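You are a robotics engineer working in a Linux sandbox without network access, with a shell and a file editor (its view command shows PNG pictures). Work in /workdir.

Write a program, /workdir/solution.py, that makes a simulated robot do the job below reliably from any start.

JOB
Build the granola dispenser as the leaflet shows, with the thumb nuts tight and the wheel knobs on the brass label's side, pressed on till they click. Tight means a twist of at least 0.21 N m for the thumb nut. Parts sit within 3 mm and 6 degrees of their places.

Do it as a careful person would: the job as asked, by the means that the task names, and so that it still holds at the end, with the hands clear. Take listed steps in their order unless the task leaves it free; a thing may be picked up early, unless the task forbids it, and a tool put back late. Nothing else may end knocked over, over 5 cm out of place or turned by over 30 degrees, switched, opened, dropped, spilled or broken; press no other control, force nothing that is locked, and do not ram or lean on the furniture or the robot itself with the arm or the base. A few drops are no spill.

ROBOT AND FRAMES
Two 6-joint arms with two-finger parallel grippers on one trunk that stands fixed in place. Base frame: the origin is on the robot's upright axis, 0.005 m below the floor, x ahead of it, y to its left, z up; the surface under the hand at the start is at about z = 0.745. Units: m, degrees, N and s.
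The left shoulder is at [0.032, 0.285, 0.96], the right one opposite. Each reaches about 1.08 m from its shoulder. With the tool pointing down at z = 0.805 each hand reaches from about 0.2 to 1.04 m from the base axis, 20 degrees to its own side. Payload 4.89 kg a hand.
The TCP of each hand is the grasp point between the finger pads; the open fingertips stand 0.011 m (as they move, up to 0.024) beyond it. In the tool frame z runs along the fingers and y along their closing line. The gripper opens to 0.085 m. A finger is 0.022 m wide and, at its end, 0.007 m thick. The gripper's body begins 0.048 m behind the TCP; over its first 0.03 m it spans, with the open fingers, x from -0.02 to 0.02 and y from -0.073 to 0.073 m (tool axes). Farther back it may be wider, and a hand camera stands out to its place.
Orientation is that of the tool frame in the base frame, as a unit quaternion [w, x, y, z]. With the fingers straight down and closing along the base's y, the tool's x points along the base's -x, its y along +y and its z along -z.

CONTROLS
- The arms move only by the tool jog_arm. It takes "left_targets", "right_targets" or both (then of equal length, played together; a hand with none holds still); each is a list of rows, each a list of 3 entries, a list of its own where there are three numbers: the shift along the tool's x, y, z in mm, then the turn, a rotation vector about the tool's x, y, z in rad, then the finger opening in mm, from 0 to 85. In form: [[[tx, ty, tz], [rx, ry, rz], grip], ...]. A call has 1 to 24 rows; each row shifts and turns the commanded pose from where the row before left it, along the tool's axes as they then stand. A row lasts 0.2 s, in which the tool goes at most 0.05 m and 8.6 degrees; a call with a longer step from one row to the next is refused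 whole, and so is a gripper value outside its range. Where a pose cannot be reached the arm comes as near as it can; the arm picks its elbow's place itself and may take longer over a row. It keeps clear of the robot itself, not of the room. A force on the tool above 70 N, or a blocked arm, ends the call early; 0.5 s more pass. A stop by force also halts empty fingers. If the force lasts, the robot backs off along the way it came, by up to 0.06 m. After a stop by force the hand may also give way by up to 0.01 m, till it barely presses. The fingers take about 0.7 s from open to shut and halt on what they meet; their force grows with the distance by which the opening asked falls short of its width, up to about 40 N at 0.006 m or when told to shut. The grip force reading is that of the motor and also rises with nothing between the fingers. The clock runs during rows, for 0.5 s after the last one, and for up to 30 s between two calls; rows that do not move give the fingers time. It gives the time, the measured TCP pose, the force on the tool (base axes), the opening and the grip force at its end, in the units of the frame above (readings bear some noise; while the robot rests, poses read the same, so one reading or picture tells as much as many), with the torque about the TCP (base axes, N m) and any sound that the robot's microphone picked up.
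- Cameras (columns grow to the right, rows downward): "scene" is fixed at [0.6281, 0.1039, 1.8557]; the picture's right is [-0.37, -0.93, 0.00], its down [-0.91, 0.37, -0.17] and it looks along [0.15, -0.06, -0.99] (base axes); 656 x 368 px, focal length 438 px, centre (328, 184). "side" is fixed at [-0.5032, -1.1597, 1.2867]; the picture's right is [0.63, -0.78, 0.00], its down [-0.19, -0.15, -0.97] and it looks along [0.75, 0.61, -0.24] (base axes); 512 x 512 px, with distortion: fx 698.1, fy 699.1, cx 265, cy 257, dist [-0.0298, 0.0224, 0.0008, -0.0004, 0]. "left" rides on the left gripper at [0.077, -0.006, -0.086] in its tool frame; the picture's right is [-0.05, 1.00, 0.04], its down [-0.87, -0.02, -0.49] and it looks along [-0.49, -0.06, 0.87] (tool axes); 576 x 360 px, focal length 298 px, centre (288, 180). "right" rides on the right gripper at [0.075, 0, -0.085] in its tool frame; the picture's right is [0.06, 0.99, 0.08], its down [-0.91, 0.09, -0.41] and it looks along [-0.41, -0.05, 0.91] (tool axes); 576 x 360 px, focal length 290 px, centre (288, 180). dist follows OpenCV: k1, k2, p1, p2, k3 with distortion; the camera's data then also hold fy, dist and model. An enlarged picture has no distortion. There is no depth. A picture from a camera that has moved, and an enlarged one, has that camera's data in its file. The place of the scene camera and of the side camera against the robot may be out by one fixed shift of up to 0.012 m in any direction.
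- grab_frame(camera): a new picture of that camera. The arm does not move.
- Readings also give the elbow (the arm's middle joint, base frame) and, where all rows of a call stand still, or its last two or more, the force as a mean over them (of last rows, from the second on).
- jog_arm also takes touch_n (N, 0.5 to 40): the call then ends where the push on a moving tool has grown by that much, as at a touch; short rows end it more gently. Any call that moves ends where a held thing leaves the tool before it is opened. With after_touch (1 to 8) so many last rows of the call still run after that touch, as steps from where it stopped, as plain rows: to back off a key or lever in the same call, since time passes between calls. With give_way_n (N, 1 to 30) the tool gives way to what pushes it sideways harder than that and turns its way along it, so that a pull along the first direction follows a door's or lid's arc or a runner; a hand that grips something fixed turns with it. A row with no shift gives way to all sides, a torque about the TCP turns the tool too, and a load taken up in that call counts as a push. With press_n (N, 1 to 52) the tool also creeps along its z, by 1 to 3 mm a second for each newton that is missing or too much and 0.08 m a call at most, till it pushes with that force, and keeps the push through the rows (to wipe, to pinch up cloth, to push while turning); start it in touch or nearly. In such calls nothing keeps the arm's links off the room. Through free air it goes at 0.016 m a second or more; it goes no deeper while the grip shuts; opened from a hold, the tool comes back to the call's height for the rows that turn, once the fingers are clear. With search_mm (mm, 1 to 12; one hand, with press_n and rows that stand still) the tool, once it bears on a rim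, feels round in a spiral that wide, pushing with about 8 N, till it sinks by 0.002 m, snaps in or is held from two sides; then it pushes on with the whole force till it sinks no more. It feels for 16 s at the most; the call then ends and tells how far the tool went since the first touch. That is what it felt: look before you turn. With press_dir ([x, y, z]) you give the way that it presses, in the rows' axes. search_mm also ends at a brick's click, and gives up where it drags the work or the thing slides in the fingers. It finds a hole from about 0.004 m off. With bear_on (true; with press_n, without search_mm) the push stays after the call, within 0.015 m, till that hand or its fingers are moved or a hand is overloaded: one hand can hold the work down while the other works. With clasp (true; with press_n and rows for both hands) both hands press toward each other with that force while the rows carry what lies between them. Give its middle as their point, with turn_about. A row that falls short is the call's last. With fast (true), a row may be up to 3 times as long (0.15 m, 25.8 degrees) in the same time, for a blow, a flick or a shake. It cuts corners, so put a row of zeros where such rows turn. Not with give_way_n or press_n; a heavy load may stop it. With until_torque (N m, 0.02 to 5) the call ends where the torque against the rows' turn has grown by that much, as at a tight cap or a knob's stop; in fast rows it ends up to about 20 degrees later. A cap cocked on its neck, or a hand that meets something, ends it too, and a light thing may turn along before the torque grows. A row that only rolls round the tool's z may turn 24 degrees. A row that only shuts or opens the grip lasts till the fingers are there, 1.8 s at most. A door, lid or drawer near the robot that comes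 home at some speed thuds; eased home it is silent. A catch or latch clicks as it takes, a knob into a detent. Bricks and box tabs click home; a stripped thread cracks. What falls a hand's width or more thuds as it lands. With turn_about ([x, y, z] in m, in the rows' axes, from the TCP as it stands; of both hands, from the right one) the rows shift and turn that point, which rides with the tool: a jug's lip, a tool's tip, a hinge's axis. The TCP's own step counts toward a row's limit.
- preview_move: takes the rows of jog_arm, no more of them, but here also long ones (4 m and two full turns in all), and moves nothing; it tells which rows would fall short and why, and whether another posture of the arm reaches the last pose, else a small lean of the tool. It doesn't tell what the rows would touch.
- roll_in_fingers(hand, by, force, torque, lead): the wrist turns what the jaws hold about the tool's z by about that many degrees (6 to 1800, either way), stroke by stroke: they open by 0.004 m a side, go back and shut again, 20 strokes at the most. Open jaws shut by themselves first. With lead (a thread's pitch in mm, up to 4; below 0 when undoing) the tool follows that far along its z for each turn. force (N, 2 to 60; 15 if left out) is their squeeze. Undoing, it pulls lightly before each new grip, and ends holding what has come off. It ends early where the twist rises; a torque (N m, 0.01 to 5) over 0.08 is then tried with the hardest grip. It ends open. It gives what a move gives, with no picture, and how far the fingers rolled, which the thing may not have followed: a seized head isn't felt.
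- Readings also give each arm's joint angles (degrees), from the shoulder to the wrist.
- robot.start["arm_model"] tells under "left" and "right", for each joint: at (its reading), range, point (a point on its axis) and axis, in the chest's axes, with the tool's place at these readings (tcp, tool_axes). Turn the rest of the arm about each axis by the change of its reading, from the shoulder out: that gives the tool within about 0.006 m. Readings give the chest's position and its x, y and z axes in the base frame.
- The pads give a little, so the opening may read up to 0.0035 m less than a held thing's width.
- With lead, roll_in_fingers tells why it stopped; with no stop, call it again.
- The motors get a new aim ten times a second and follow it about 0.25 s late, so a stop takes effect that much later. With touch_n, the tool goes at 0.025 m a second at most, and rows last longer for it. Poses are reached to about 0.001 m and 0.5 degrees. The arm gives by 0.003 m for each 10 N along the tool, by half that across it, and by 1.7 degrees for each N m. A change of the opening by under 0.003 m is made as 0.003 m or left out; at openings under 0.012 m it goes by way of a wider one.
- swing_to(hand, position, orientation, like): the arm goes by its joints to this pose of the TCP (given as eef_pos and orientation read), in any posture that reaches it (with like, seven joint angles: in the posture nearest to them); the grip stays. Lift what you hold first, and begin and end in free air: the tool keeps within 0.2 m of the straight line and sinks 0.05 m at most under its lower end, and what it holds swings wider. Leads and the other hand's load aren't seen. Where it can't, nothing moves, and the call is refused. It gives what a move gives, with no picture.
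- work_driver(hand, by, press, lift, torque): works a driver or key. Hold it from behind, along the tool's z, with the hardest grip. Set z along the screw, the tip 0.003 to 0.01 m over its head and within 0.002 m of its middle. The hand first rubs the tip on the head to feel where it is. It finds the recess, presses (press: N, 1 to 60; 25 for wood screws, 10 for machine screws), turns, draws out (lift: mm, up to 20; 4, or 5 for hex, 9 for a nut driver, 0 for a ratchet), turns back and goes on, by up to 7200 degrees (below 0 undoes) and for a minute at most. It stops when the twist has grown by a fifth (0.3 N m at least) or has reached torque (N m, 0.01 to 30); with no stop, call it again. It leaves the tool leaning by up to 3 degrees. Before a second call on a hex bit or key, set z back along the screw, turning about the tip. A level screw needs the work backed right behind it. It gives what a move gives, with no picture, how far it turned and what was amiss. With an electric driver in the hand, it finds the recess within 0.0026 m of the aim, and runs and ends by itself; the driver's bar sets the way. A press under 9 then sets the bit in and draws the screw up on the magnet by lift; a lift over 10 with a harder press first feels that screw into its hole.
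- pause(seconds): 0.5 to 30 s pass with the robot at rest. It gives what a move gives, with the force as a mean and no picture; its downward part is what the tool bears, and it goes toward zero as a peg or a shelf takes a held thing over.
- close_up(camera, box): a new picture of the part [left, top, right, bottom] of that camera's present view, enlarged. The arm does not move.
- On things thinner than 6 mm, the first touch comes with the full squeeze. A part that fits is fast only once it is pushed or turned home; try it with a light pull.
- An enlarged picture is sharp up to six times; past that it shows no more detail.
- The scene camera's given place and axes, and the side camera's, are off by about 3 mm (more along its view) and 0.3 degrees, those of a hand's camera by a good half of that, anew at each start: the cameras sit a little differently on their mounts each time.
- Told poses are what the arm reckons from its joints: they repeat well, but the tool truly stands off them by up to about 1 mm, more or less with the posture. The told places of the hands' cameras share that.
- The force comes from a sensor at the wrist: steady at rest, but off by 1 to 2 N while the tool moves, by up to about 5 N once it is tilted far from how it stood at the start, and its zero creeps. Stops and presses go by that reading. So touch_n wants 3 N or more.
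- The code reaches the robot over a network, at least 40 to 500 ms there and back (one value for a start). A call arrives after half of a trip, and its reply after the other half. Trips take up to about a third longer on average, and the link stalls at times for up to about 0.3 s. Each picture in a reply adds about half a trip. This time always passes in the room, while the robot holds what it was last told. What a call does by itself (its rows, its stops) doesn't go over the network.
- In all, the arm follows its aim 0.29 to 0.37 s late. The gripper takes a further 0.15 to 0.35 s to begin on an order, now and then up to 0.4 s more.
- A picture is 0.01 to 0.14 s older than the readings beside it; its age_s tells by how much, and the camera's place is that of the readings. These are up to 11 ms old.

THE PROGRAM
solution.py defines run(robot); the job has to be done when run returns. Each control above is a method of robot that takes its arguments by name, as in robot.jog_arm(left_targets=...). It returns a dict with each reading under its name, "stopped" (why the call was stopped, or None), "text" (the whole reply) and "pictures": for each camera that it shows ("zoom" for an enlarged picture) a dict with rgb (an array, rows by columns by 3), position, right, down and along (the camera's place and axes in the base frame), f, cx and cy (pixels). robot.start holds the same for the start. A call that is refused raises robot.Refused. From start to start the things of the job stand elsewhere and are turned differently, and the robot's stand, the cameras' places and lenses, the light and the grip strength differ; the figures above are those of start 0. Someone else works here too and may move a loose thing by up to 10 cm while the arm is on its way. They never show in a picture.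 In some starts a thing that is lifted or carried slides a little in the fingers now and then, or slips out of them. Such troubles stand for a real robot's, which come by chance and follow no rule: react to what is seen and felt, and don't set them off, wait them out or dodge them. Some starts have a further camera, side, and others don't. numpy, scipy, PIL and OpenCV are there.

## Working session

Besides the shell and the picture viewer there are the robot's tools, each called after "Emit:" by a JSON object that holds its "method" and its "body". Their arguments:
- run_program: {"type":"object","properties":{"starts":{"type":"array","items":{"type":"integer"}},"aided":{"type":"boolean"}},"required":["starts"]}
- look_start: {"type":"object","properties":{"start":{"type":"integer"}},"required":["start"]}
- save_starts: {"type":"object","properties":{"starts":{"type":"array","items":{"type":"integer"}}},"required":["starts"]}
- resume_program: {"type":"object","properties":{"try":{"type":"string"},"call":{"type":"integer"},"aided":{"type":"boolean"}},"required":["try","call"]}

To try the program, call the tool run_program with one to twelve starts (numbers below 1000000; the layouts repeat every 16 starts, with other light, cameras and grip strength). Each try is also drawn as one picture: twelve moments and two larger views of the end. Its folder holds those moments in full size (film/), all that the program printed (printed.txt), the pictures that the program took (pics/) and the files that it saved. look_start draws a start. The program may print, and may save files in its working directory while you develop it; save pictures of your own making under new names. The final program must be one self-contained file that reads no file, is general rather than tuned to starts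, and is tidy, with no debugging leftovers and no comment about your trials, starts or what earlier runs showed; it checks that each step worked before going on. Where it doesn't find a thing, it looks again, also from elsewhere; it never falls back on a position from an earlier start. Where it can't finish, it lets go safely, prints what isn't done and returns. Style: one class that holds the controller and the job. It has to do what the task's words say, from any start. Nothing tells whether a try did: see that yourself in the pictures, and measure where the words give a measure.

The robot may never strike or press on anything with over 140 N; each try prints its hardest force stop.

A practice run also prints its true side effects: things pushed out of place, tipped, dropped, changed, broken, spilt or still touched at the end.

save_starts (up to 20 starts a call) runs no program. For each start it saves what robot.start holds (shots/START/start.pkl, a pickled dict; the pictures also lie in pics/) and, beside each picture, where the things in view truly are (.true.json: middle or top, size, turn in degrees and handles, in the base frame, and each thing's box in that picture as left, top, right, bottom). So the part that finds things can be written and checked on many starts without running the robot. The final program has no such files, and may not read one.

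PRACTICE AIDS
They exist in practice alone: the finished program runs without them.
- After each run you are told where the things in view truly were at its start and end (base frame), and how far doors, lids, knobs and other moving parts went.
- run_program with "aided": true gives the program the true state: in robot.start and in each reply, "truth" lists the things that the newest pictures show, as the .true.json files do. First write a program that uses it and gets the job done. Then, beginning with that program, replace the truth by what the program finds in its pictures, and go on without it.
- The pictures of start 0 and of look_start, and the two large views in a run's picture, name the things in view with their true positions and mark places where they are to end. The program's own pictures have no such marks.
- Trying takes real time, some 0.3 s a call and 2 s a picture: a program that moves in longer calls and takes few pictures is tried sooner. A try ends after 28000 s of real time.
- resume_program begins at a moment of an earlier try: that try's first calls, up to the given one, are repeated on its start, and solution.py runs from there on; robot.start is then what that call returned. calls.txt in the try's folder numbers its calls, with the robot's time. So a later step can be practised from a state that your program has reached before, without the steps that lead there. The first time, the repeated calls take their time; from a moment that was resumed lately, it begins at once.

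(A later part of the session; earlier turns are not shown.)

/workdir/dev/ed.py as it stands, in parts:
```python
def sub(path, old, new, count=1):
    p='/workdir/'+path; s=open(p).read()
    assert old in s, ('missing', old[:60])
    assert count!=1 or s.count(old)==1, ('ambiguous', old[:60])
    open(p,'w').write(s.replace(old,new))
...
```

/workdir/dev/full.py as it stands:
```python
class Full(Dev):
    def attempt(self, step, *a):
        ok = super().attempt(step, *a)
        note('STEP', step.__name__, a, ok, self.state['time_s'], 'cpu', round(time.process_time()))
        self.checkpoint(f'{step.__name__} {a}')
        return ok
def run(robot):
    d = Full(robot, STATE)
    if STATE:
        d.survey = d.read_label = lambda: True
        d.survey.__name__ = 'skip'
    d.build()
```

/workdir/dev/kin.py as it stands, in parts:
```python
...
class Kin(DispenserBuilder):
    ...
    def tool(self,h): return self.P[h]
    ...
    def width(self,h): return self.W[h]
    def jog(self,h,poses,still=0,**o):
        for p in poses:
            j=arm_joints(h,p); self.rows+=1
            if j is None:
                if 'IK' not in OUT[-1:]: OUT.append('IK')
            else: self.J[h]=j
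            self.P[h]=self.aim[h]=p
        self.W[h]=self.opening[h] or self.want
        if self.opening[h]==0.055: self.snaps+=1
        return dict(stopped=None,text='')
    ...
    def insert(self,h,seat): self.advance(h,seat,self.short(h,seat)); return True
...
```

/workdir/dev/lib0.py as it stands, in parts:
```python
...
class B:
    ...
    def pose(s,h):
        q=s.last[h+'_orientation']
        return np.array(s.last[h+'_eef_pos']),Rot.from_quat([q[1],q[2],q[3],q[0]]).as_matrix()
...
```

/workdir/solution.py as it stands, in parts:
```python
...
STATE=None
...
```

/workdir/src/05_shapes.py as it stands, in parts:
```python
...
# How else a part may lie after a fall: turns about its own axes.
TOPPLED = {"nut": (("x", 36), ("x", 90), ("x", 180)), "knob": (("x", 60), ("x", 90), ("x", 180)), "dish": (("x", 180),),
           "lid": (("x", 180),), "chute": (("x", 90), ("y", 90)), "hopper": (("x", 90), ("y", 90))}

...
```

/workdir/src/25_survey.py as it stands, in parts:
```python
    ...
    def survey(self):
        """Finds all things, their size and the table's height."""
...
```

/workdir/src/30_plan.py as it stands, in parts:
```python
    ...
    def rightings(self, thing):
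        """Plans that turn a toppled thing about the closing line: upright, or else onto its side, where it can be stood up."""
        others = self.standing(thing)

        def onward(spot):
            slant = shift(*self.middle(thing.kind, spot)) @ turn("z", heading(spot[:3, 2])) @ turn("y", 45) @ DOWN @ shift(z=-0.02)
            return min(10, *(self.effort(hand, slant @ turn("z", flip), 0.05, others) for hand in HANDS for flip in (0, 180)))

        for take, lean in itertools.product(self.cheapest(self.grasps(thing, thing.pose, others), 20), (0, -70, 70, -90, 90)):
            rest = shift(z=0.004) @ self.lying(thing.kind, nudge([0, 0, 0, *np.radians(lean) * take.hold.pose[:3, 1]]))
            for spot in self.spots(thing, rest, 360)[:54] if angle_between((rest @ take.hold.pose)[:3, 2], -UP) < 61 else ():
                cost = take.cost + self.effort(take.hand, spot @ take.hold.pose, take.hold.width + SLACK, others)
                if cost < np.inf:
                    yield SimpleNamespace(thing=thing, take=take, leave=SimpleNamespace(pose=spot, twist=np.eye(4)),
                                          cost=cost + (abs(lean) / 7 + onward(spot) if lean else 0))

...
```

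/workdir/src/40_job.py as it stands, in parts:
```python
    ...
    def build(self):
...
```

```bash
cd /workdir && python3 - <<'E'
import sys; sys.path.insert(0,'dev')
from ed import *
sub('src/05_shapes.py','''"dish": (("x", 180),),
           "lid"''','''
           "dish": (("x", 180), ("y", 90)), "lid"''')
sub('src/05_shapes.py','("x", 180)), \n','("x", 180)),\n')
sub('src/30_plan.py','others), 20), (0, -70','others), 24), (0, -70')
sub('src/30_plan.py','360)[:54]','360)[:36]')
E
cat dev/full.py | sed '/^def run/,$d' > dev/sab.py; cat >> dev/sab.py <<'E'
import random
class Sab(Full):
    """test only: lets parts fall now and then"""
    def jog(self, hand, poses, still=0, **o):
        t = self.held[hand]; poses = list(poses)
        if t is not None and len(poses) >= 12 and not o and not hasattr(t, 'tried'):
            t.tried = True
            rng = random.Random(int(self.tool(hand)[0, 3] * 1e4))
            if rng.random() < {'nut': .8, 'knob': .8, 'dish': .5, 'lid': .5}.get(t.kind, 0):
                k = rng.randint(7, min(16, len(poses) - 3))
                super().jog(hand, poses[:k])
                self.held[hand] = None; self.opening[hand] = min(.085, self.width(hand) + .012)
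                super().jog(hand, poses[k:k + 3])
                t.pose, t.lost = self.tool(hand) @ t.in_hand, True
                raise RuntimeError(f'TEST drop {t.kind} {t.pose[2, 3] - self.table:.2f}')
        return super().jog(hand, poses, still, **o)
def run(robot):
    d = Sab(robot, STATE)
    if STATE:
        d.survey = d.read_label = lambda: True
        d.survey.__name__ = 'skip'
    d.build()
E
dev/mk.sh dev/sab.py; sed -i 's/if self.opening\[h\]==0.055: self.snaps+=1/if self.opening[h]==0.055: self.snaps+=1; self.W[h]=0.08/' dev/kin.py; timeout 500 python3 dev/kin.py "[0,15]" | cut -c1-400
```

```text
0 |di r-10:1.6 r0:0.5 |br r0:0.4 |dr DRAW [105.5 10.8 0.0 | 0.00 0.00 0.00] 0.103>0.001 t0 |nu r0:2.5 l0:3.1 |ma |ch r0:1.7 l-45:5.9 |wh l0:0.2 l0:0.3 |kn l60:3.4 r60:4.0 |ma |ho r0:0.5 l-45:6.1 |li r-20:5.4 r-20:5.1 rows 1626 t 23
15 |di r0:1.8 r-20:1.4 |br r0:0.7 |dr |nu l0:2.7 r0:2.8 |ma |ch l-10:1.5 r-38:4.9S r-30:2.4 |wh r0:0.8 l10:2.5 |kn l60:3.0 l60:3.3 |ma |ho l-30:1.9 r-20:2.4 |li r-20:3.2 l-30:4.9 rows 1672 t 28
```

Emit:
{"method": "run_program", "body": {"starts": [48,63,65,66,68,69]}}

```text
start 48: the program ran to its end; ended at 1777 s after 688 calls; force stops 0; side effects: none; picture: runs/027_start48/film.png
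truly, at the start (base frame, m): granola dispenser base middle [0.87, -0.111, 0.795], turned 166.0 degrees; bridge plate middle [0.654, -0.132, 0.75], turned -108.0 degrees; crumb dish middle [0.775, 0.147, 0.753], turned -113.0 degrees; granola chute middle [1.089, 0.275, 0.781], turned 21.0 degrees; portion wheel middle [0.838, 0.241, 0.763], turned -118.0 degrees; granola hopper middle [1.011, 0.121, 0.8], turned 37.0 degrees; hopper lid middle [0.801, -0.488, 0.758], turned -43.0 degrees; crumb dish middle [0.753, -0.276, 0.753], turned -79.0 degrees; granola chute middle [0.573, -0.447, 0.781], turned -141.0 degrees; portion wheel middle [0.871, 0.126, 0.763], turned 168.0 degrees; granola hopper middle [0.671, -0.525, 0.8], turned 70.0 degrees; hopper lid middle [1.001, -0.276, 0.758], turned 178.0 degrees; thumb nut middle [0.912, 0.335, 0.752], turned -67.0 degrees; wheel knob middle [0.775, 0.23, 0.756], turned 77.0 degrees; thumb nut middle [0.571, -0.356, 0.752], turned -83.0 degrees; wheel knob middle [0.9, -0.498, 0.756], turned 172.0 degrees
truly, at the end (base frame, m): granola dispenser base middle [0.769, -0.139, 0.795], turned 175.0 degrees; bridge plate middle [0.768, -0.14, 0.829], turned 175.0 degrees; crumb dish middle [0.817, -0.143, 0.768], turned 175.0 degrees; granola chute middle [0.72, -0.136, 0.848], turned -5.0 degrees; portion wheel middle [0.721, -0.129, 0.858], turned 175.0 degrees; granola hopper middle [0.719, -0.137, 0.928], turned -5.0 degrees; hopper lid middle [0.816, -0.144, 0.99], turned -4.0 degrees; crumb dish middle [0.72, -0.135, 0.768], turned -5.0 degrees; granola chute middle [0.815, -0.144, 0.848], turned -5.0 degrees; portion wheel middle [0.815, -0.137, 0.858], turned 175.0 degrees; granola hopper middle [0.815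, -0.144, 0.928], turned 176.0 degrees; hopper lid middle [0.719, -0.136, 0.99], turned 175.0 degrees; thumb nut middle [0.651, -0.13, 0.84], turned 2.0 degrees; wheel knob middle [0.818, -0.104, 0.857], turned 175.0 degrees; thumb nut middle [0.887, -0.15, 0.84], turned 57.0 degrees; wheel knob middle [0.723, -0.097, 0.857], turned -5.0 degrees
Trying again: TEST drop dish 0.08.
Trying again: TEST drop nut 0.10.
Trying again: TEST drop knob 0.11.
Trying again: TEST drop knob 0.18.
Trying again: TEST drop lid 0.30.
The dispenser is built.

start 63: the program ran to its end; ended at 2138 s after 816 calls; force stops 0; side effects: none; picture: runs/027_start63/film.png
truly, at the start (base frame, m): granola dispenser base middle [0.817, -0.075, 0.792], turned -94.0 degrees; bridge plate middle [0.642, -0.092, 0.744], turned -96.0 degrees; crumb dish middle [0.725, 0.233, 0.747], turned 106.0 degrees; granola chute middle [0.784, 0.358, 0.777], turned -100.0 degrees; portion wheel middle [0.873, 0.268, 0.758], turned -131.0 degrees; granola hopper middle [0.953, 0.161, 0.798], turned -16.0 degrees; hopper lid middle [0.834, 0.161, 0.752], turned -117.0 degrees; crumb dish middle [0.713, -0.621, 0.747], turned -164.0 degrees; granola chute middle [1.038, -0.267, 0.777], turned -10.0 degrees; portion wheel middle [0.865, -0.459, 0.758], turned -71.0 degrees; granola hopper middle [0.966, -0.18, 0.798], turned 124.0 degrees; hopper lid middle [0.75, -0.304, 0.752], turned 27.0 degrees; thumb nut middle [0.746, 0.145, 0.746], turned 62.0 degrees; wheel knob middle [0.9, 0.335, 0.751], turned -94.0 degrees; thumb nut middle [0.66, -0.426, 0.746], turned 164.0 degrees; wheel knob middle [0.659, -0.375, 0.751], turned 102.0 degrees
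truly, at the end (base frame, m): granola dispenser base middle [0.817, -0.075, 0.792], turned -94.0 degrees; bridge plate middle [0.817, -0.075, 0.828], turned -94.0 degrees; crumb dish middle [0.814, -0.126, 0.763], turned -94.0 degrees; granola chute middle [0.822, -0.024, 0.849], turned -94.0 degrees; portion wheel middle [0.806, -0.126, 0.858], turned -94.0 degrees; granola hopper middle [0.953, 0.161, 0.798], turned -16.0 degrees; hopper lid middle [0.828, 0.182, 0.752], turned -119.0 degrees; crumb dish middle [0.821, -0.024, 0.763], turned 86.0 degrees; granola chute middle [0.814, -0.126, 0.849], turned 86.0 degrees; portion wheel middle [0.814, -0.024, 0.858], turned 86.0 degrees; granola hopper middle [0.718, 0.239, 0.798], turned -160.0 degrees; hopper lid middle [0.75, -0.304, 0.752], turned 27.0 degrees; thumb nut middle [0.827, 0.051, 0.84], turned 95.0 degrees; wheel knob middle [0.78, -0.021, 0.858], turned 83.0 degrees; thumb nut middle [0.808, -0.2, 0.84], turned -13.0 degrees; wheel knob middle [1.174, 0.122, 0.758], turned 70.0 degrees
Trying again: TEST drop dish 0.11.
Trying again: TEST drop dish 0.15.
Trying again: the fingers missed the dish.
Trying again: TEST drop nut 0.16.
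Trying again: the fingers missed the wheel.
Trying again: TEST drop knob 0.14.
Trying again: no arm can bring a knob to its place.
Trying again: no arm can bring a knob to its place.
Trying again: no arm can bring a knob to its place.
Trying again: no arm can bring a knob to its place.
Trying again: no arm can bring a knob to its place.
Trying again: no arm can bring a knob to its place.
Trying again: no arm can bring a knob to its place.
Trying again: no arm can bring a knob to its place.
Trying again: no arm can bring a knob to its place.
Not done: second knob, making ready for the hoppers, first hopper, second hopper, first lid, second lid.

start 65: the program ran to its end; ended at 2115 s after 780 calls; force stops 0; side effects: gd knob1 on the floor; picture: runs/027_start65/film.png
truly, at the start (base frame, m): granola dispenser base middle [0.883, -0.054, 0.793], turned -105.0 degrees; bridge plate middle [0.74, -0.011, 0.746], turned 73.0 degrees; crumb dish middle [0.903, 0.182, 0.749], turned 18.0 degrees; granola chute middle [0.961, 0.373, 0.778], turned 135.0 degrees; portion wheel middle [0.775, 0.384, 0.76], turned -125.0 degrees; granola hopper middle [0.97, 0.277, 0.799], turned 101.0 degrees; hopper lid middle [0.747, 0.476, 0.754], turned -83.0 degrees; crumb dish middle [0.651, -0.442, 0.749], turned -64.0 degrees; granola chute middle [0.904, -0.311, 0.778], turned 43.0 degrees; portion wheel middle [0.741, -0.352, 0.76], turned -100.0 degrees; granola hopper middle [1.063, -0.117, 0.799], turned 60.0 degrees; hopper lid middle [0.797, -0.458, 0.754], turned 103.0 degrees; thumb nut middle [0.935, 0.444, 0.748], turned -5.0 degrees; wheel knob middle [0.743, 0.166, 0.753], turned -108.0 degrees; thumb nut middle [0.801, -0.289, 0.748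], turned 1.0 degrees; wheel knob middle [0.698, -0.301, 0.753], turned -33.0 degrees
truly, at the end (base frame, m): granola dispenser base middle [0.857, -0.042, 0.793], turned -95.0 degrees; bridge plate middle [0.857, -0.042, 0.828], turned 85.0 degrees; crumb dish middle [0.854, -0.093, 0.765], turned 86.0 degrees; granola chute middle [0.853, -0.092, 0.849], turned 86.0 degrees; portion wheel middle [0.852, 0.009, 0.858], turned -94.0 degrees; granola hopper middle [0.97, 0.277, 0.799], turned 101.0 degrees; hopper lid middle [0.747, 0.476, 0.754], turned -83.0 degrees; crumb dish middle [0.861, 0.007, 0.765], turned 85.0 degrees; granola chute middle [0.861, 0.008, 0.849], turned 86.0 degrees; portion wheel middle [0.845, -0.091, 0.858], turned -94.0 degrees; granola hopper middle [1.063, -0.117, 0.799], turned 60.0 degrees; hopper lid middle [0.797, -0.458, 0.754], turned 103.0 degrees; thumb nut middle [0.868, 0.081, 0.84], turned 102.0 degrees; wheel knob middle [0.743, 0.166, 0.753], turned -108.0 degrees; thumb nut middle [0.848, -0.165, 0.84], turned -62.0 degrees; wheel knob middle [0.292, 0.332, 0.013], turned 69.0 degrees
Trying again: TEST drop nut 0.17.
Trying again: TEST drop knob 0.31.
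Trying again: a knob is nowhere to be seen.
Trying again: no arm can bring a knob to its place.
Trying again: no arm can bring a knob to its place.
Trying again: no arm can bring a knob to its place.
Trying again: no arm can bring a knob to its place.
Trying again: no arm can bring a knob to its place.
Trying again: no arm can bring a knob to its place.
Trying again: no arm can bring a knob to its place.
Trying again: no arm can bring a knob to its place.
Not done: first knob, second knob, making ready for the hoppers, first hopper, second hopper, first lid, second lid.

start 66: the program ran to its end; ended at 1758 s after 739 calls; force stops 0; side effects: none; picture: runs/027_start66/film.png
truly, at the start (base frame, m): granola dispenser base middle [0.904, 0.167, 0.795], turned 76.0 degrees; bridge plate middle [0.667, 0.039, 0.748], turned -62.0 degrees; crumb dish middle [0.615, 0.279, 0.751], turned 0.0 degrees; granola chute middle [0.849, 0.525, 0.78], turned 74.0 degrees; portion wheel middle [0.725, 0.597, 0.762], turned -152.0 degrees; granola hopper middle [0.586, 0.504, 0.8], turned 112.0 degrees; hopper lid middle [0.993, -0.148, 0.756], turned 4.0 degrees; crumb dish middle [0.807, -0.031, 0.751], turned 106.0 degrees; granola chute middle [0.716, -0.328, 0.78], turned -118.0 degrees; portion wheel middle [0.75, -0.173, 0.762], turned -95.0 degrees; granola hopper middle [0.891, -0.337, 0.8], turned 109.0 degrees; hopper lid middle [0.708, 0.465, 0.756], turned -1.0 degrees; thumb nut middle [0.914, -0.048, 0.751], turned 29.0 degrees; wheel knob middle [0.663, 0.403, 0.755], turned 154.0 degrees; thumb nut middle [0.678, -0.251, 0.751], turned 20.0 degrees; wheel knob middle [0.743, 0.14, 0.755], turned 38.0 degrees
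truly, at the end (base frame, m): granola dispenser base middle [0.787, 0.224, 0.795], turned 143.0 degrees; bridge plate middle [0.786, 0.224, 0.829], turned 143.0 degrees; crumb dish middle [0.826, 0.193, 0.767], turned 143.0 degrees; granola chute middle [0.747, 0.254, 0.85], turned 143.0 degrees; portion wheel middle [0.751, 0.26, 0.859], turned 143.0 degrees; granola hopper middle [0.746, 0.254, 0.932], turned -37.0 degrees; hopper lid middle [0.825, 0.195, 0.995], turned -37.0 degrees; crumb dish middle [0.747, 0.253, 0.767], turned -38.0 degrees; granola chute middle [0.826, 0.195, 0.85], turned -37.0 degrees; portion wheel middle [0.831, 0.2, 0.859], turned 143.0 degrees; granola hopper middle [0.825, 0.195, 0.932], turned 143.0 degrees; hopper lid middle [0.746, 0.254, 0.995], turned -37.0 degrees; thumb nut middle [0.883, 0.15, 0.841], turned -135.0 degrees; wheel knob middle [0.851, 0.227, 0.859], turned -37.0 degrees; thumb nut middle [0.69, 0.298, 0.841], turned 154.0 degrees; wheel knob middle [0.772, 0.286, 0.859], turned -37.0 degrees
Trying again: TEST drop dish 0.04.
Trying again: TEST drop nut 0.15.
Trying again: TEST drop nut 0.13.
Trying again: TEST drop knob 0.08.
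Trying again: TEST drop knob 0.25.
Trying again: TEST drop lid 0.04.
The dispenser is built.

start 68: the program ran to its end; ended at 707 s after 239 calls; force stops 0; side effects: none; picture: runs/027_start68/film.png
truly, at the start (base frame, m): granola dispenser base middle [0.849, -0.152, 0.787], turned -91.0 degrees; bridge plate middle [0.701, -0.1, 0.741], turned -98.0 degrees; crumb dish middle [0.75, 0.097, 0.744], turned -6.0 degrees; granola chute middle [0.999, 0.194, 0.773], turned -7.0 degrees; portion wheel middle [0.77, 0.21, 0.754], turned -98.0 degrees; granola hopper middle [1.033, -0.188, 0.793], turned -5.0 degrees; hopper lid middle [0.868, 0.098, 0.749], turned -29.0 degrees; crumb dish middle [0.689, -0.353, 0.744], turned -54.0 degrees; granola chute middle [0.926, -0.536, 0.773], turned -177.0 degrees; portion wheel middle [0.803, -0.468, 0.754], turned -73.0 degrees; granola hopper middle [0.945, -0.36, 0.793], turned 145.0 degrees; hopper lid middle [0.785, -0.369, 0.749], turned -105.0 degrees; thumb nut middle [0.686, 0.168, 0.743], turned -135.0 degrees; wheel knob middle [0.616, -0.395, 0.747], turned -108.0 degrees; thumb nut middle [0.89, 0.265, 0.743], turned 155.0 degrees; wheel knob middle [0.754, -0.521, 0.747], turned -159.0 degrees
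truly, at the end (base frame, m): granola dispenser base middle [0.849, -0.151, 0.787], turned -91.0 degrees; bridge plate middle [0.849, -0.151, 0.822], turned -91.0 degrees; crumb dish middle [0.851, -0.102, 0.759], turned 89.0 degrees; granola chute middle [0.999, 0.194, 0.773], turned -7.0 degrees; portion wheel middle [0.77, 0.21, 0.754], turned -98.0 degrees; granola hopper middle [1.033, -0.188, 0.793], turned -5.0 degrees; hopper lid middle [0.868, 0.098, 0.749], turned -29.0 degrees; crumb dish middle [0.849, -0.201, 0.759], turned 89.0 degrees; granola chute middle [0.926, -0.536, 0.773], turned -177.0 degrees; portion wheel middle [0.803, -0.468, 0.754], turned -73.0 degrees; granola hopper middle [0.945, -0.36, 0.793], turned 145.0 degrees; hopper lid middle [0.785, -0.369, 0.749], turned -105.0 degrees; thumb nut middle [0.852, -0.03, 0.834], turned 42.0 degrees; wheel knob middle [0.616, -0.395, 0.747], turned -108.0 degrees; thumb nut middle [0.831, -0.117, 0.834], turned 106.0 degrees; wheel knob middle [0.754, -0.521, 0.747], turned -159.0 degrees
Trying again: TEST drop dish 0.07.
Trying again: TEST drop nut 0.16.
Trying again: no arm can bring a nut to its place.
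Trying again: no arm can bring a nut to its place.
Trying again: no arm can bring a nut to its place.
Trying again: no arm can bring a nut to its place.
Trying again: no arm can bring a nut to its place.
Trying again: no arm can bring a nut to its place.
Trying again: no arm can bring a nut to its place.
Trying again: no arm can bring a nut to its place.
Not done: second nut, making ready for the chutes, first chute, second chute, first wheel, second wheel, first knob, second knob, making ready for the hoppers, first hopper, second hopper, first lid, second lid.

start 69: the program ran to its end; ended at 559 s after 247 calls; force stops 0; side effects: none; picture: runs/027_start69/film.png
truly, at the start (base frame, m): granola dispenser base middle [0.84, 0.025, 0.786], turned -64.0 degrees; bridge plate middle [0.667, 0.006, 0.738], turned -84.0 degrees; crumb dish middle [0.776, 0.292, 0.741], turned -3.0 degrees; granola chute middle [0.684, 0.207, 0.77], turned 75.0 degrees; portion wheel middle [0.7, 0.529, 0.752], turned 131.0 degrees; granola hopper middle [0.909, 0.28, 0.791], turned 122.0 degrees; hopper lid middle [0.652, 0.372, 0.746], turned 131.0 degrees; crumb dish middle [0.98, -0.229, 0.741], turned 97.0 degrees; granola chute middle [1.036, -0.351, 0.77], turned 160.0 degrees; portion wheel middle [0.813, -0.305, 0.752], turned -85.0 degrees; granola hopper middle [0.982, 0.064, 0.791], turned 49.0 degrees; hopper lid middle [0.802, -0.22, 0.746], turned -75.0 degrees; thumb nut middle [0.586, 0.292, 0.74], turned 110.0 degrees; wheel knob middle [0.659, -0.298, 0.745], turned -88.0 degrees; thumb nut middle [0.583, 0.226, 0.74], turned -51.0 degrees; wheel knob middle [0.739, -0.424, 0.745], turned 169.0 degrees
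truly, at the end (base frame, m): granola dispenser base middle [0.814, 0.012, 0.786], turned -63.0 degrees; bridge plate middle [0.814, 0.012, 0.821], turned -63.0 degrees; crumb dish middle [0.837, -0.032, 0.757], turned -63.0 degrees; granola chute middle [0.687, 0.223, 0.77], turned 94.0 degrees; portion wheel middle [0.7, 0.529, 0.752], turned 131.0 degrees; granola hopper middle [0.909, 0.28, 0.791], turned 122.0 degrees; hopper lid middle [0.652, 0.372, 0.746], turned 131.0 degrees; crumb dish middle [0.792, 0.057, 0.757], turned -63.0 degrees; granola chute middle [1.036, -0.351, 0.77], turned 160.0 degrees; portion wheel middle [0.813, -0.305, 0.752], turned -85.0 degrees; granola hopper middle [0.982, 0.064, 0.791], turned 49.0 degrees; hopper lid middle [0.802, -0.22, 0.746], turned -75.0 degrees; thumb nut middle [0.684, 0.222, 0.764], turned 63.0 degrees; wheel knob middle [0.659, -0.298, 0.745], turned -88.0 degrees; thumb nut middle [0.583, 0.226, 0.74], turned -51.0 degrees; wheel knob middle [0.739, -0.424, 0.745], turned 169.0 degrees
Trying again: TEST drop dish 0.15.
Trying again: TEST drop nut 0.14.
Trying again: no arm can bring a nut to its place.
Trying again: no arm can bring a nut to its place.
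Trying again: no arm can bring a nut to its place.
Trying again: no arm can bring a nut to its place.
Trying again: no arm can bring a nut to its place.
Trying again: no arm can bring a nut to its place.
Trying again: no arm can bring a nut to its place.
Trying again: no arm can bring a nut to its place.
Trying again: no arm can bring a nut to its place.
Not done: first nut, second nut, making ready for the chutes, first chute, second chute, first wheel, second wheel, first knob, second knob, making ready for the hoppers, first hopper, second hopper, first lid, second lid.
```

```bash
cd /workdir && ls && wc -l src/*.py && cat src/00_head.py src/03_arm.py src/05_shapes.py
```

```text
__pycache__
dev
pics
runs
shots
solution.py
src
src_v2
start0
v
  178 src/00_head.py
   84 src/03_arm.py
   99 src/05_shapes.py
  194 src/10_motion.py
  237 src/15_look.py
   87 src/20_fit.py
  225 src/25_survey.py
  163 src/30_plan.py
  383 src/40_job.py
 1650 total
"""Builds the granola dispenser with two arms.

The scene camera finds the parts roughly. The hand cameras, calibrated on the bridge plate, fit
each part's edges to get its exact pose: on the table, in the fingers and once it is in its place.
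Poses are 4 x 4 matrices in the base frame; lengths are in metres, except in the drawings (mm).
"""
import itertools
from types import SimpleNamespace

import cv2
import numpy as np
from scipy.spatial import ConvexHull
from scipy.spatial.distance import cdist
from scipy.spatial.transform import Rotation

MM = 0.001
HANDS = ("left", "right")
SIDE = {"left": 1.0, "right": -1.0}
UP = np.array([0.0, 0.0, 1.0])


# ---------------------------------------------------------------------------------- geometry

def shift(x=0.0, y=0.0, z=0.0):
    pose = np.eye(4)
    pose[:3, 3] = x, y, z
    return pose


def turn(axis, degrees):
    i, j = {"x": (1, 2), "y": (2, 0), "z": (0, 1)}[axis]
    pose = np.eye(4)
    pose[i, i] = pose[j, j] = np.cos(np.radians(degrees))
    pose[j, i] = np.sin(np.radians(degrees))
    pose[i, j] = -pose[j, i]
    return pose


def nudge(six):
    """The pose made of a shift and a rotation vector."""
    pose = shift(*six[:3])
    pose[:3, :3] = cv2.Rodrigues(np.array(six[3:6], float))[0]
    return pose


def inv(pose):
    return np.linalg.inv(pose)


def carry(pose, points):
    return points @ pose[:3, :3].T + pose[:3, 3]


def unit(vectors):
    return vectors / (np.linalg.norm(vectors, axis=-1, keepdims=True) + 1e-12)


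def wrap(degrees, period=360.0):
    return (degrees + period / 2) % period - period / 2


def heading(vector):
    return np.degrees(np.arctan2(vector[1], vector[0]))


def angle_between(a, b):
    return np.degrees(np.arccos(np.clip(unit(a) @ unit(b), -1, 1)))


def rotvec(pose):
    return Rotation.from_matrix(pose[:3, :3]).as_rotvec()


def gap(a, b):
    """How far two poses lie apart, in metres and in degrees."""
    return np.linalg.norm(a[:3, 3] - b[:3, 3]), np.degrees(np.linalg.norm(rotvec(inv(a) @ b)))


# ------------------------------------------------------------------------------------ solids
# A shape is a list of boxes and rods; one marked "cut" is taken out of those before it.

def box(length, width, bottom, top, x=0.0, y=0.0, cut=False, frame=np.eye(4), rod=False, seen=True):
    pose = frame @ shift(x * MM, y * MM, (bottom + top) / 2 * MM)
    half = np.array([length, width, top - bottom]) / 2 * MM
    return SimpleNamespace(pose=pose, back=inv(pose), half=half, cut=cut, rod=rod, seen=seen)


def rod(diameter, bottom, top, **more):
    return box(diameter, diameter, bottom, top, rod=True, **more)


def beyond(solid, points):
    """How far points lie beyond each pair of a solid's faces; all below zero means inside."""
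    local = np.abs(carry(solid.back, points))
    if solid.rod:
        return np.stack([np.hypot(local[..., 0], local[..., 1]), local[..., 2]], -1) - solid.half[1:]
    return local - solid.half


def inside(shape, points):
    filled = np.zeros(points.shape[:-1], bool)
    for solid in shape:
        filled[beyond(solid, points).max(-1) < 0] = not solid.cut
    return filled


def distance_to(shape, points):
    """Distance of points from a shape, with its hollows counted as filled."""
    nearest = np.full(points.shape[:-1], np.inf)
    for solid in shape:
        if not solid.cut:
            over = beyond(solid, points)
            nearest = np.minimum(nearest, np.linalg.norm(np.maximum(over, 0), axis=-1) + np.minimum(over.max(-1), 0))
    return nearest


def hides(shape, points, eye):
    """Which points the shape hides from the eye."""
    spans = []
    for solid in shape:
        start = carry(solid.back, points)
        way = unit(carry(solid.back, eye) - start) + 1e-9
        ends = np.stack([(-solid.half - start) / way, (solid.half - start) / way])
        enter, leave = ends.min(0).max(1), ends.max(0).min(1)
        if solid.rod:
            a = (way[:, :2] ** 2).sum(1)
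            b = (way[:, :2] * start[:, :2]).sum(1)
            root = np.sqrt(np.maximum(b * b - a * ((start[:, :2] ** 2).sum(1) - solid.half[0] ** 2), 0))
            enter, leave = np.maximum(enter, (-b - root) / a), np.minimum(leave, (-b + root) / a)
        spans.append((enter, leave))
    probes = np.maximum(np.concatenate(spans), 0) + 0.4 * MM
    filled = np.zeros(probes.shape, bool)
    for solid, (enter, leave) in zip(shape, spans):
        filled[(probes > enter) & (probes < leave)] = not solid.cut
    return (filled & (probes < np.linalg.norm(eye - points, axis=1))).any(0)


def creases(shape, spacing):
    """Points along a shape's edges, and the edges' directions there."""
    rows = []
    for solid in (solid for solid in shape if solid.seen):
        local = []
        if solid.rod:
            count = max(24, int(2 * np.pi * solid.half[0] / spacing))
            for angle, end in itertools.product(np.arange(count) * 2 * np.pi / count, (-1, 1)):
                out = np.array([np.cos(angle), np.sin(angle), 0])
                local.append(((out + end * UP) * solid.half, np.cross(UP, out), out))
        else:
            for axis, a, b in itertools.product(range(3), (-1, 1), (-1, 1)):
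                along, first, second = np.roll(np.eye(3), -axis, 0)
                count = int(2 * solid.half[axis] / spacing)
                for part in (np.arange(count) + 0.5) / max(count, 1) * 2 - 1:
                    local.append(((part * along + a * first + b * second) * solid.half, along, first))
        placed = np.array(local) @ solid.pose[:3, :3].T
        placed[:, 0] += solid.pose[:3, 3]
        rows.append(placed)
    points, along, first = np.concatenate(rows).transpose(1, 0, 2)
    second = np.cross(along, first)
    around = sum(inside(shape, points + 0.1 * MM * (a * first + b * second)).astype(int)
                 for a, b in itertools.product((-1, 1), repeat=2))
    return points[around % 2 == 1], along[around % 2 == 1]


def flanks(shape, eye, spacing):
    """Points along the outlines of a shape's rods as the eye sees them, and their directions."""
    points, along = [np.zeros((0, 3))], [np.zeros((0, 3))]
    for solid in shape:
        local = carry(solid.back, eye)
        if solid.rod and solid.seen and not solid.cut and np.hypot(*local[:2]) > 3 * solid.half[0]:
            heights = np.arange(spacing / 2 - solid.half[2], solid.half[2], spacing)
            for side in (-1, 1):
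                angle = np.arctan2(local[1], local[0]) + side * np.arccos(solid.half[0] / np.hypot(*local[:2]))
                rim = solid.half[0] * np.array([np.cos(angle), np.sin(angle), 0])
                points.append(carry(solid.pose, rim + heights[:, None] * UP))
                along.append(np.tile(solid.pose[:3, 2], (len(heights), 1)))
    return np.concatenate(points), np.concatenate(along)


# --------------------------------------------------------------------------------------- arm
# Joint angles are in degrees, from the shoulder to the wrist, without the reading that is always 0.

SHOULDER = {hand: np.array([0.06, 0.42 * SIDE[hand], 0.96]) for hand in HANDS}
UPPER_ARM, FOREARM, WRIST_ASIDE, WRIST_AHEAD, HAND_LENGTH = 0.425, 0.392, 0.134, 0.1, 0.242
JOINT_RANGE = np.array([(-120, 120), (-45, 108), (7, 155), (-60, 268), (25, 155), (-170, 170)])
DOWN = turn("y", 180)
REST = {hand: shift(0.27, 0.74 * SIDE[hand], 1.08) @ turn("z", 60 * SIDE[hand]) @ DOWN for hand in HANDS}
PAD = np.array([(x, 0, -z) for x in range(-11, 12) for z in range(38)]) * MM  # a pad's face, from its tip
APPROACH = 0.08  # the hand comes in along its axis from this far
EASY_REACH = 0.87  # from the shoulder, with the fingers straight down
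SLACK = 0.014  # the fingers open this much wider than a part


def arm_frames(hand, joints):
    """Frames at the elbow, at the forearm's end, at the wrist's middle and at the TCP."""
    side = SIDE[hand]
    elbow = shift(*SHOULDER[hand]) @ turn("z", -side * joints[0]) @ turn("y", joints[1]) @ shift(z=UPPER_ARM)
    fore = elbow @ turn("y", joints[2]) @ shift(z=FOREARM) @ turn("y", -joints[3])
    wrist = fore @ shift(WRIST_AHEAD, -side * WRIST_ASIDE) @ turn("x", side * (joints[4] - 90))
    return elbow, fore, wrist, wrist @ turn("z", side * joints[5]) @ shift(z=-HAND_LENGTH) @ DOWN


def arm_joints(hand, pose):
    """The joint angles for a tool pose with the elbow up, or None if it is out of reach."""
    side, along = SIDE[hand], pose[:3, 2]
    wrist = pose[:3, 3] - HAND_LENGTH * along - SHOULDER[hand]
    if np.hypot(*wrist[:2]) < 0.25:
        return None
    bearing = np.arctan2(wrist[1], wrist[0]) + side * np.arcsin(WRIST_ASIDE / np.hypot(*wrist[:2]))
    out, across = np.array([np.cos(bearing), np.sin(bearing), 0]), np.array([-np.sin(bearing), np.cos(bearing), 0])
    pitch = np.arctan2(along @ out, -along[2])
    ahead = np.cos(pitch) * out + np.sin(pitch) * UP
    reach, height = wrist @ out - WRIST_AHEAD * np.cos(pitch), wrist[2] - WRIST_AHEAD * np.sin(pitch)
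    bend = (reach ** 2 + height ** 2 - UPPER_ARM ** 2 - FOREARM ** 2) / (2 * UPPER_ARM * FOREARM)
    if abs(bend) > 1:
        return None
    elbow = np.arccos(bend)
    lift = np.arctan2(reach, height) - np.arctan2(FOREARM * np.sin(elbow), UPPER_ARM + FOREARM * bend)
    roll = np.arctan2(-pose[:3, 1] @ ahead, -pose[:3, 0] @ ahead)
    joints = np.degrees([-side * bearing, lift, elbow, lift + elbow + pitch,
                         np.pi / 2 + side * np.arcsin(np.clip(along @ across, -1, 1)), side * roll])
    return joints if ((joints > JOINT_RANGE[:, 0]) & (joints < JOINT_RANGE[:, 1])).all() else None


def fingertip(opening):
    """How far the fingertips stand beyond the TCP: they swing forward as they shut."""
    return np.sqrt(0.057 ** 2 - (opening / 2 - 0.006) ** 2) - 0.0328


def finger_balls(opening):
    """Balls (x, y, z, radius in the tool frame) that fill the fingers."""
    tip = fingertip(opening)
    # Each row: distance from the tip, from the pad's face and from the finger's middle plane; radius.
    rows = np.array([(3, 3.5, 8, 3.8), (3, 3.5, 2.5, 3.8), (12, 6.5, 5, 7), (21, 6.5, 5, 7), (31, 6.5, 5, 7),
                     (45, 10, 6, 11), (50, 24, 6, 11), (66, 20, 6, 16)]) * MM
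    return np.array([(a * x, b * (opening / 2 + y), tip - back, radius)
                     for back, y, x, radius in rows for a in (-1, 1) for b in (-1, 1)])


def finger_screen(opening):
    """The fingers as solids in the tool frame, somewhat enlarged, for what they hide from the hand's camera."""
    tip, face = fingertip(opening) / MM, opening / 2 / MM
    return [box(42, 150, -100, -46)] + [solid for side in (-1, 1) for solid in (
        box(25, 17, tip - 40, tip + 1.5, y=side * (face + 7)), box(32, 40, tip - 62, tip - 36, y=side * (face + 15)))]


# Gripper body, camera and wrist, with some room to spare.
HAND_BALLS = MM * np.array([(0, y, -68, 21) for y in (-54, -28, 28, 54)] + [(0, y, -60, 13) for y in (-12, 12)]
                           + [(0, 0, -z, 47) for z in (118, 150, 185)] + [(0, 0, -225, 56), (0, 0, -262, 56)]
                           + [(81, 0, -98, 29), (56, 0, -114, 18), (-43, 0, -99, 28)])


def arm_balls(hand, joints, opening):
    """Balls in the base frame that fill an arm, the fingers first."""
    elbow, fore, wrist, tool = arm_frames(hand, joints)
    balls = np.concatenate([finger_balls(opening), HAND_BALLS])
    balls[:, :3] = carry(tool, balls[:, :3])
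    aside = -SIDE[hand] * WRIST_ASIDE * fore[:3, 1]
    links = [fore[:3, 3] + part * aside for part in (0, 0.5, 1)] + [fore[:3, 3] + aside + 0.05 * fore[:3, 0]]
    links += list(np.linspace(fore[:3, 3], elbow[:3, 3], 7)[1:])
    return np.concatenate([balls, np.c_[links, np.full(len(links), 0.058)]])


def walls(length, width, bottom, top, thick):
    return ([box(thick, width, bottom, top, x=side * (length - thick) / 2) for side in (-1, 1)]
            + [box(length, thick, bottom, top, y=side * (width - thick) / 2) for side in (-1, 1)])


# ------------------------------------------------------------------------------------- parts
# Drawn at their largest size, each from the middle of its foot; the wheel from its middle.
# The brass label is on the base's -y side, and the wheel's long axle end points along -y.

BAY, POST = 51, 126
AXLE, EASEL = turn("x", 90), turn("y", 31)
DRAWINGS = {
    "base": [box(292.5, 138.3, 2, 14.8), box(280, 80, 10, 16, seen=False)]
    + [solid for x in (-BAY, BAY) for solid in (box(90.8, 65, 16, 19.5, x), box(85.6, 59.6, 16, 19.5, x, cut=True))]
    + [solid for x in (-POST, POST) for solid in (rod(23.6, 16, 83.4, x=x), rod(7.8, 83.4, 106, x=x))],
    "bridge": [box(284, 58, 0, 10)] + [box(35, 31, 0, 10, x, cut=True) for x in (-BAY, BAY)]
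    + [rod(9.5, 0, 10, x=x, cut=True) for x in (-POST, POST)],
    "dish": [box(84, 58, 0, 16), box(79, 53, 3, 16, cut=True)],
    "nut": [rod(16, 0, 5), rod(30, 5, 15), rod(8.5, 0, 15, cut=True)],
    "chute": [box(34, 30, 2, 22), box(54, 44, 22, 76), box(48, 38, 25, 76, cut=True), box(28, 24, 0, 25, cut=True),
              box(9.2, 44, 43.4, 76, cut=True)],
    "wheel": [rod(8, -25.2, 42.8, frame=AXLE), rod(16, -17, 17, frame=AXLE)]
    + [box(41.7, 3, -17, 17, frame=AXLE @ turn("z", angle)) for angle in (0, 60, 120)],
    "knob": [rod(20, 0, 12), rod(34, 12, 24), rod(8.5, 0, 16, cut=True)],
    "hopper": [box(61, 51, 0, 14.3), box(55, 45, 0, 12, cut=True, seen=False), box(48, 38, 12, 14.3, cut=True),
               box(94, 58, 117.7, 118), box(88, 52, 117.7, 118, cut=True)],
    "lid": [box(87, 51, 0.5, 6.5), box(95.8, 59.6, 6.5, 9.6), box(39.4, 12, 9.6, 27)],
    # The leaflet's lowest part, with its picture of the dispenser from above.
    "leaflet": [box(1, 420, 0, 100, 0.5, frame=EASEL), box(9, 440, 90, 110, cut=True, seen=False, frame=EASEL),
                box(0.6, 136, 11, 75, y=-124, frame=EASEL), box(1.2, 90, 30, 57, y=-124, frame=EASEL)],
    "pads": [box(22, 6.65, -26.2, 11.3, y=side * 46) for side in (-1, 1)]
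    + [box(16, 7, -25, 5, y=side * 52.8, seen=False) for side in (-1, 1)]
    + [box(5, 110, 8.5, 12, x=side * 11, cut=True, seen=False) for side in (-1, 1)],
}
# What the fingers and the arm have to keep off.
BODIES = dict(DRAWINGS, dish=[box(84, 58, 0, 3)] + walls(84, 58, 0, 16, 2.5),
              wheel=[rod(8, -26, 43, frame=AXLE), rod(42, -17, 17, frame=AXLE)],
              leaflet=[box(120, 450, 0, 310, 55, frame=turn("y", 27)), box(180, 450, 0, 30, 95)],
              hopper=[box(62, 52, 0, 30), box(94, 58, 30, 60)] + walls(94, 58, 60, 118, 3))
# Height of a drawing's origin when the part rests on the table.
RESTING = dict.fromkeys(DRAWINGS, 0.0) | {"wheel": 18.9}
# How else a part may lie after a fall: turns about its own axes.
TOPPLED = {"nut": (("x", 36), ("x", 90), ("x", 180)), "knob": (("x", 60), ("x", 90), ("x", 180)),
           "dish": (("x", 180), ("y", 90)), "lid": (("x", 180),), "chute": (("x", 90), ("y", 90)), "hopper": (("x", 90), ("y", 90))}


def grip(width, middle, depth, cost=0.0, spin=0, pitch=0):
    """A way to hold a part: width between the pads, middle of the contact, and how far the fingertips go past that.

    The closing line is turned by spin from the part's y, and the hand by pitch from above. From a cost of
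    MAKESHIFT on, a grip only serves to move the part on the table.
    """
    return SimpleNamespace(width=width, middle=middle, depth=depth, cost=cost, spin=spin, pitch=pitch)


MAKESHIFT = 6
GRIPS = {
    "dish": [grip(58, (0, 0, 12), 7), grip(2.5, (40.7, 0, 12), 7, 6, spin=90), grip(58, (0, 0, 8), 6, 6, pitch=180)],
    "bridge": [grip(58, (0, 0, 8), 6), grip(58, (25, 0, 8), 6, 6), grip(58, (50, 0, 8), 6, 9)],
    "nut": [grip(30, (0, 0, 10), 6), grip(30, (0, 0, 8), 5.5, 6, pitch=180)]
    + [grip(30, (0, 0, 10), 12.5, 6, pitch=pitch) for pitch in (-90, 90)],
    "chute": [grip(54, (0, 0, 65), 13, spin=90), grip(44, (0, 0, 65), 13, 0.3),
              grip(54, (0, 0, 45), 12, 6, spin=90, pitch=90), grip(44, (0, 0, 45), 12, 6, pitch=90)],
    "wheel": [grip(69, (0, -8.8, 0), 12), grip(8, (0, -40, 0), 10, 6, spin=90)],
    "knob": [grip(34, (0, 0, 18), 14), grip(34, (0, 0, 16), 6.5, 6, pitch=180)]
    + [grip(34, (0, 0, 18), 12.5, 6, pitch=pitch) for pitch in (-90, 90)],
    "hopper": [grip(58, (0, 0, 105), 15), grip(58, (28, 0, 103), 17, 1), grip(3, (45.5, 0, 108), 12, 6, spin=90)],
    "lid": [grip(12, (0, 0, 21), 8), grip(40, (0, 0, 21), 8, 1, spin=90), grip(59.6, (0, 0, 8), 9, 6, pitch=180)],
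}
# Where a part shows its colour (a rectangle's half sides and height), and the ranges of its warmth
# (red over blue), greenness (green over red) and brightness. The plainest to tell come first.
COLOURS = {
    "bridge": ((100, 22, 10), (-0.06, 0.12), (-0.07, 0.06), (90, 256)),
    "base": ((100, 55, 14), (0.02, 0.5), (-0.27, -0.01), (25, 170)),
    "lid": ((35, 22, 9.6), (-0.4, -0.02), (0.06, 0.45), (40, 220)),
    "knob": ((7, 7, 24), (-0.1, 0.22), (-0.1, 0.06), (0, 110)),
    "wheel": ((8, 10, 8), (0.22, 0.8), (-0.5, -0.13), (50, 200)),
    "nut": ((7, 7, 15), (0.08, 0.7), (-0.22, 0.02), (40, 240)),
    "hopper": ((27, 22, 13), (-0.3, 0.13), (-0.02, 0.35), (45, 190)),
    "chute": ((25, 20, 72), (-0.05, 0.15), (-0.09, 0.05), (100, 256)),
    "dish": ((20, 10, 3), (-0.06, 0.14), (-0.07, 0.05), (40, 256)),
}
AREA, AREA_SIZE, CELL = shift(0.46, -0.9), (0.76, 1.8), 2 * MM  # where parts are looked for, and how finely
OVERVIEWS = ((0.78, 0.25, 15), (0.75, 0.55, 15), (0.62, 0.2, 0), (0.95, 0.15, 25), (0.95, 0.5, 25))  # x, y and lean
SPOTTED = 0.25  # the least merit of a part that is found anew
ROUND = ("nut", "knob")
SEEN = 0.36  # a part counts as seen when this share of its edges is found
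TILTS = (0, *(sign * tilt for tilt in (10, 20, 30, 38, 45, 52, 60) for sign in (-1, 1)))
# Where each part belongs: on which part, how high over the table, and how deep it goes in.
SEATS = {
    "dish": ("base", 16, 3.5), "bridge": ("base", 83.8, 25), "nut": ("bridge", 93.8, 15), "chute": ("bridge", 71.6, 22),
    "wheel": ("chute", 119.2, 50), "knob": ("chute", 119.2, 12), "hopper": ("chute", 136, 12), "lid": ("hopper", 247.5, 6.5),
}
PITCH, TORQUE = 1.25, 0.33  # the studs' thread (mm), and the twist (N m) that the nuts are given
RUN_DOWN = (1300, 5000)  # a nut that runs down its stud properly turns by so many degrees
# Close fits on a loose part: the mouth's length and width, and 1 for a collar or -1 for a plug.
MOUTHS = {"hopper": (55, 45, 1), "lid": (87, 51, -1)}
```

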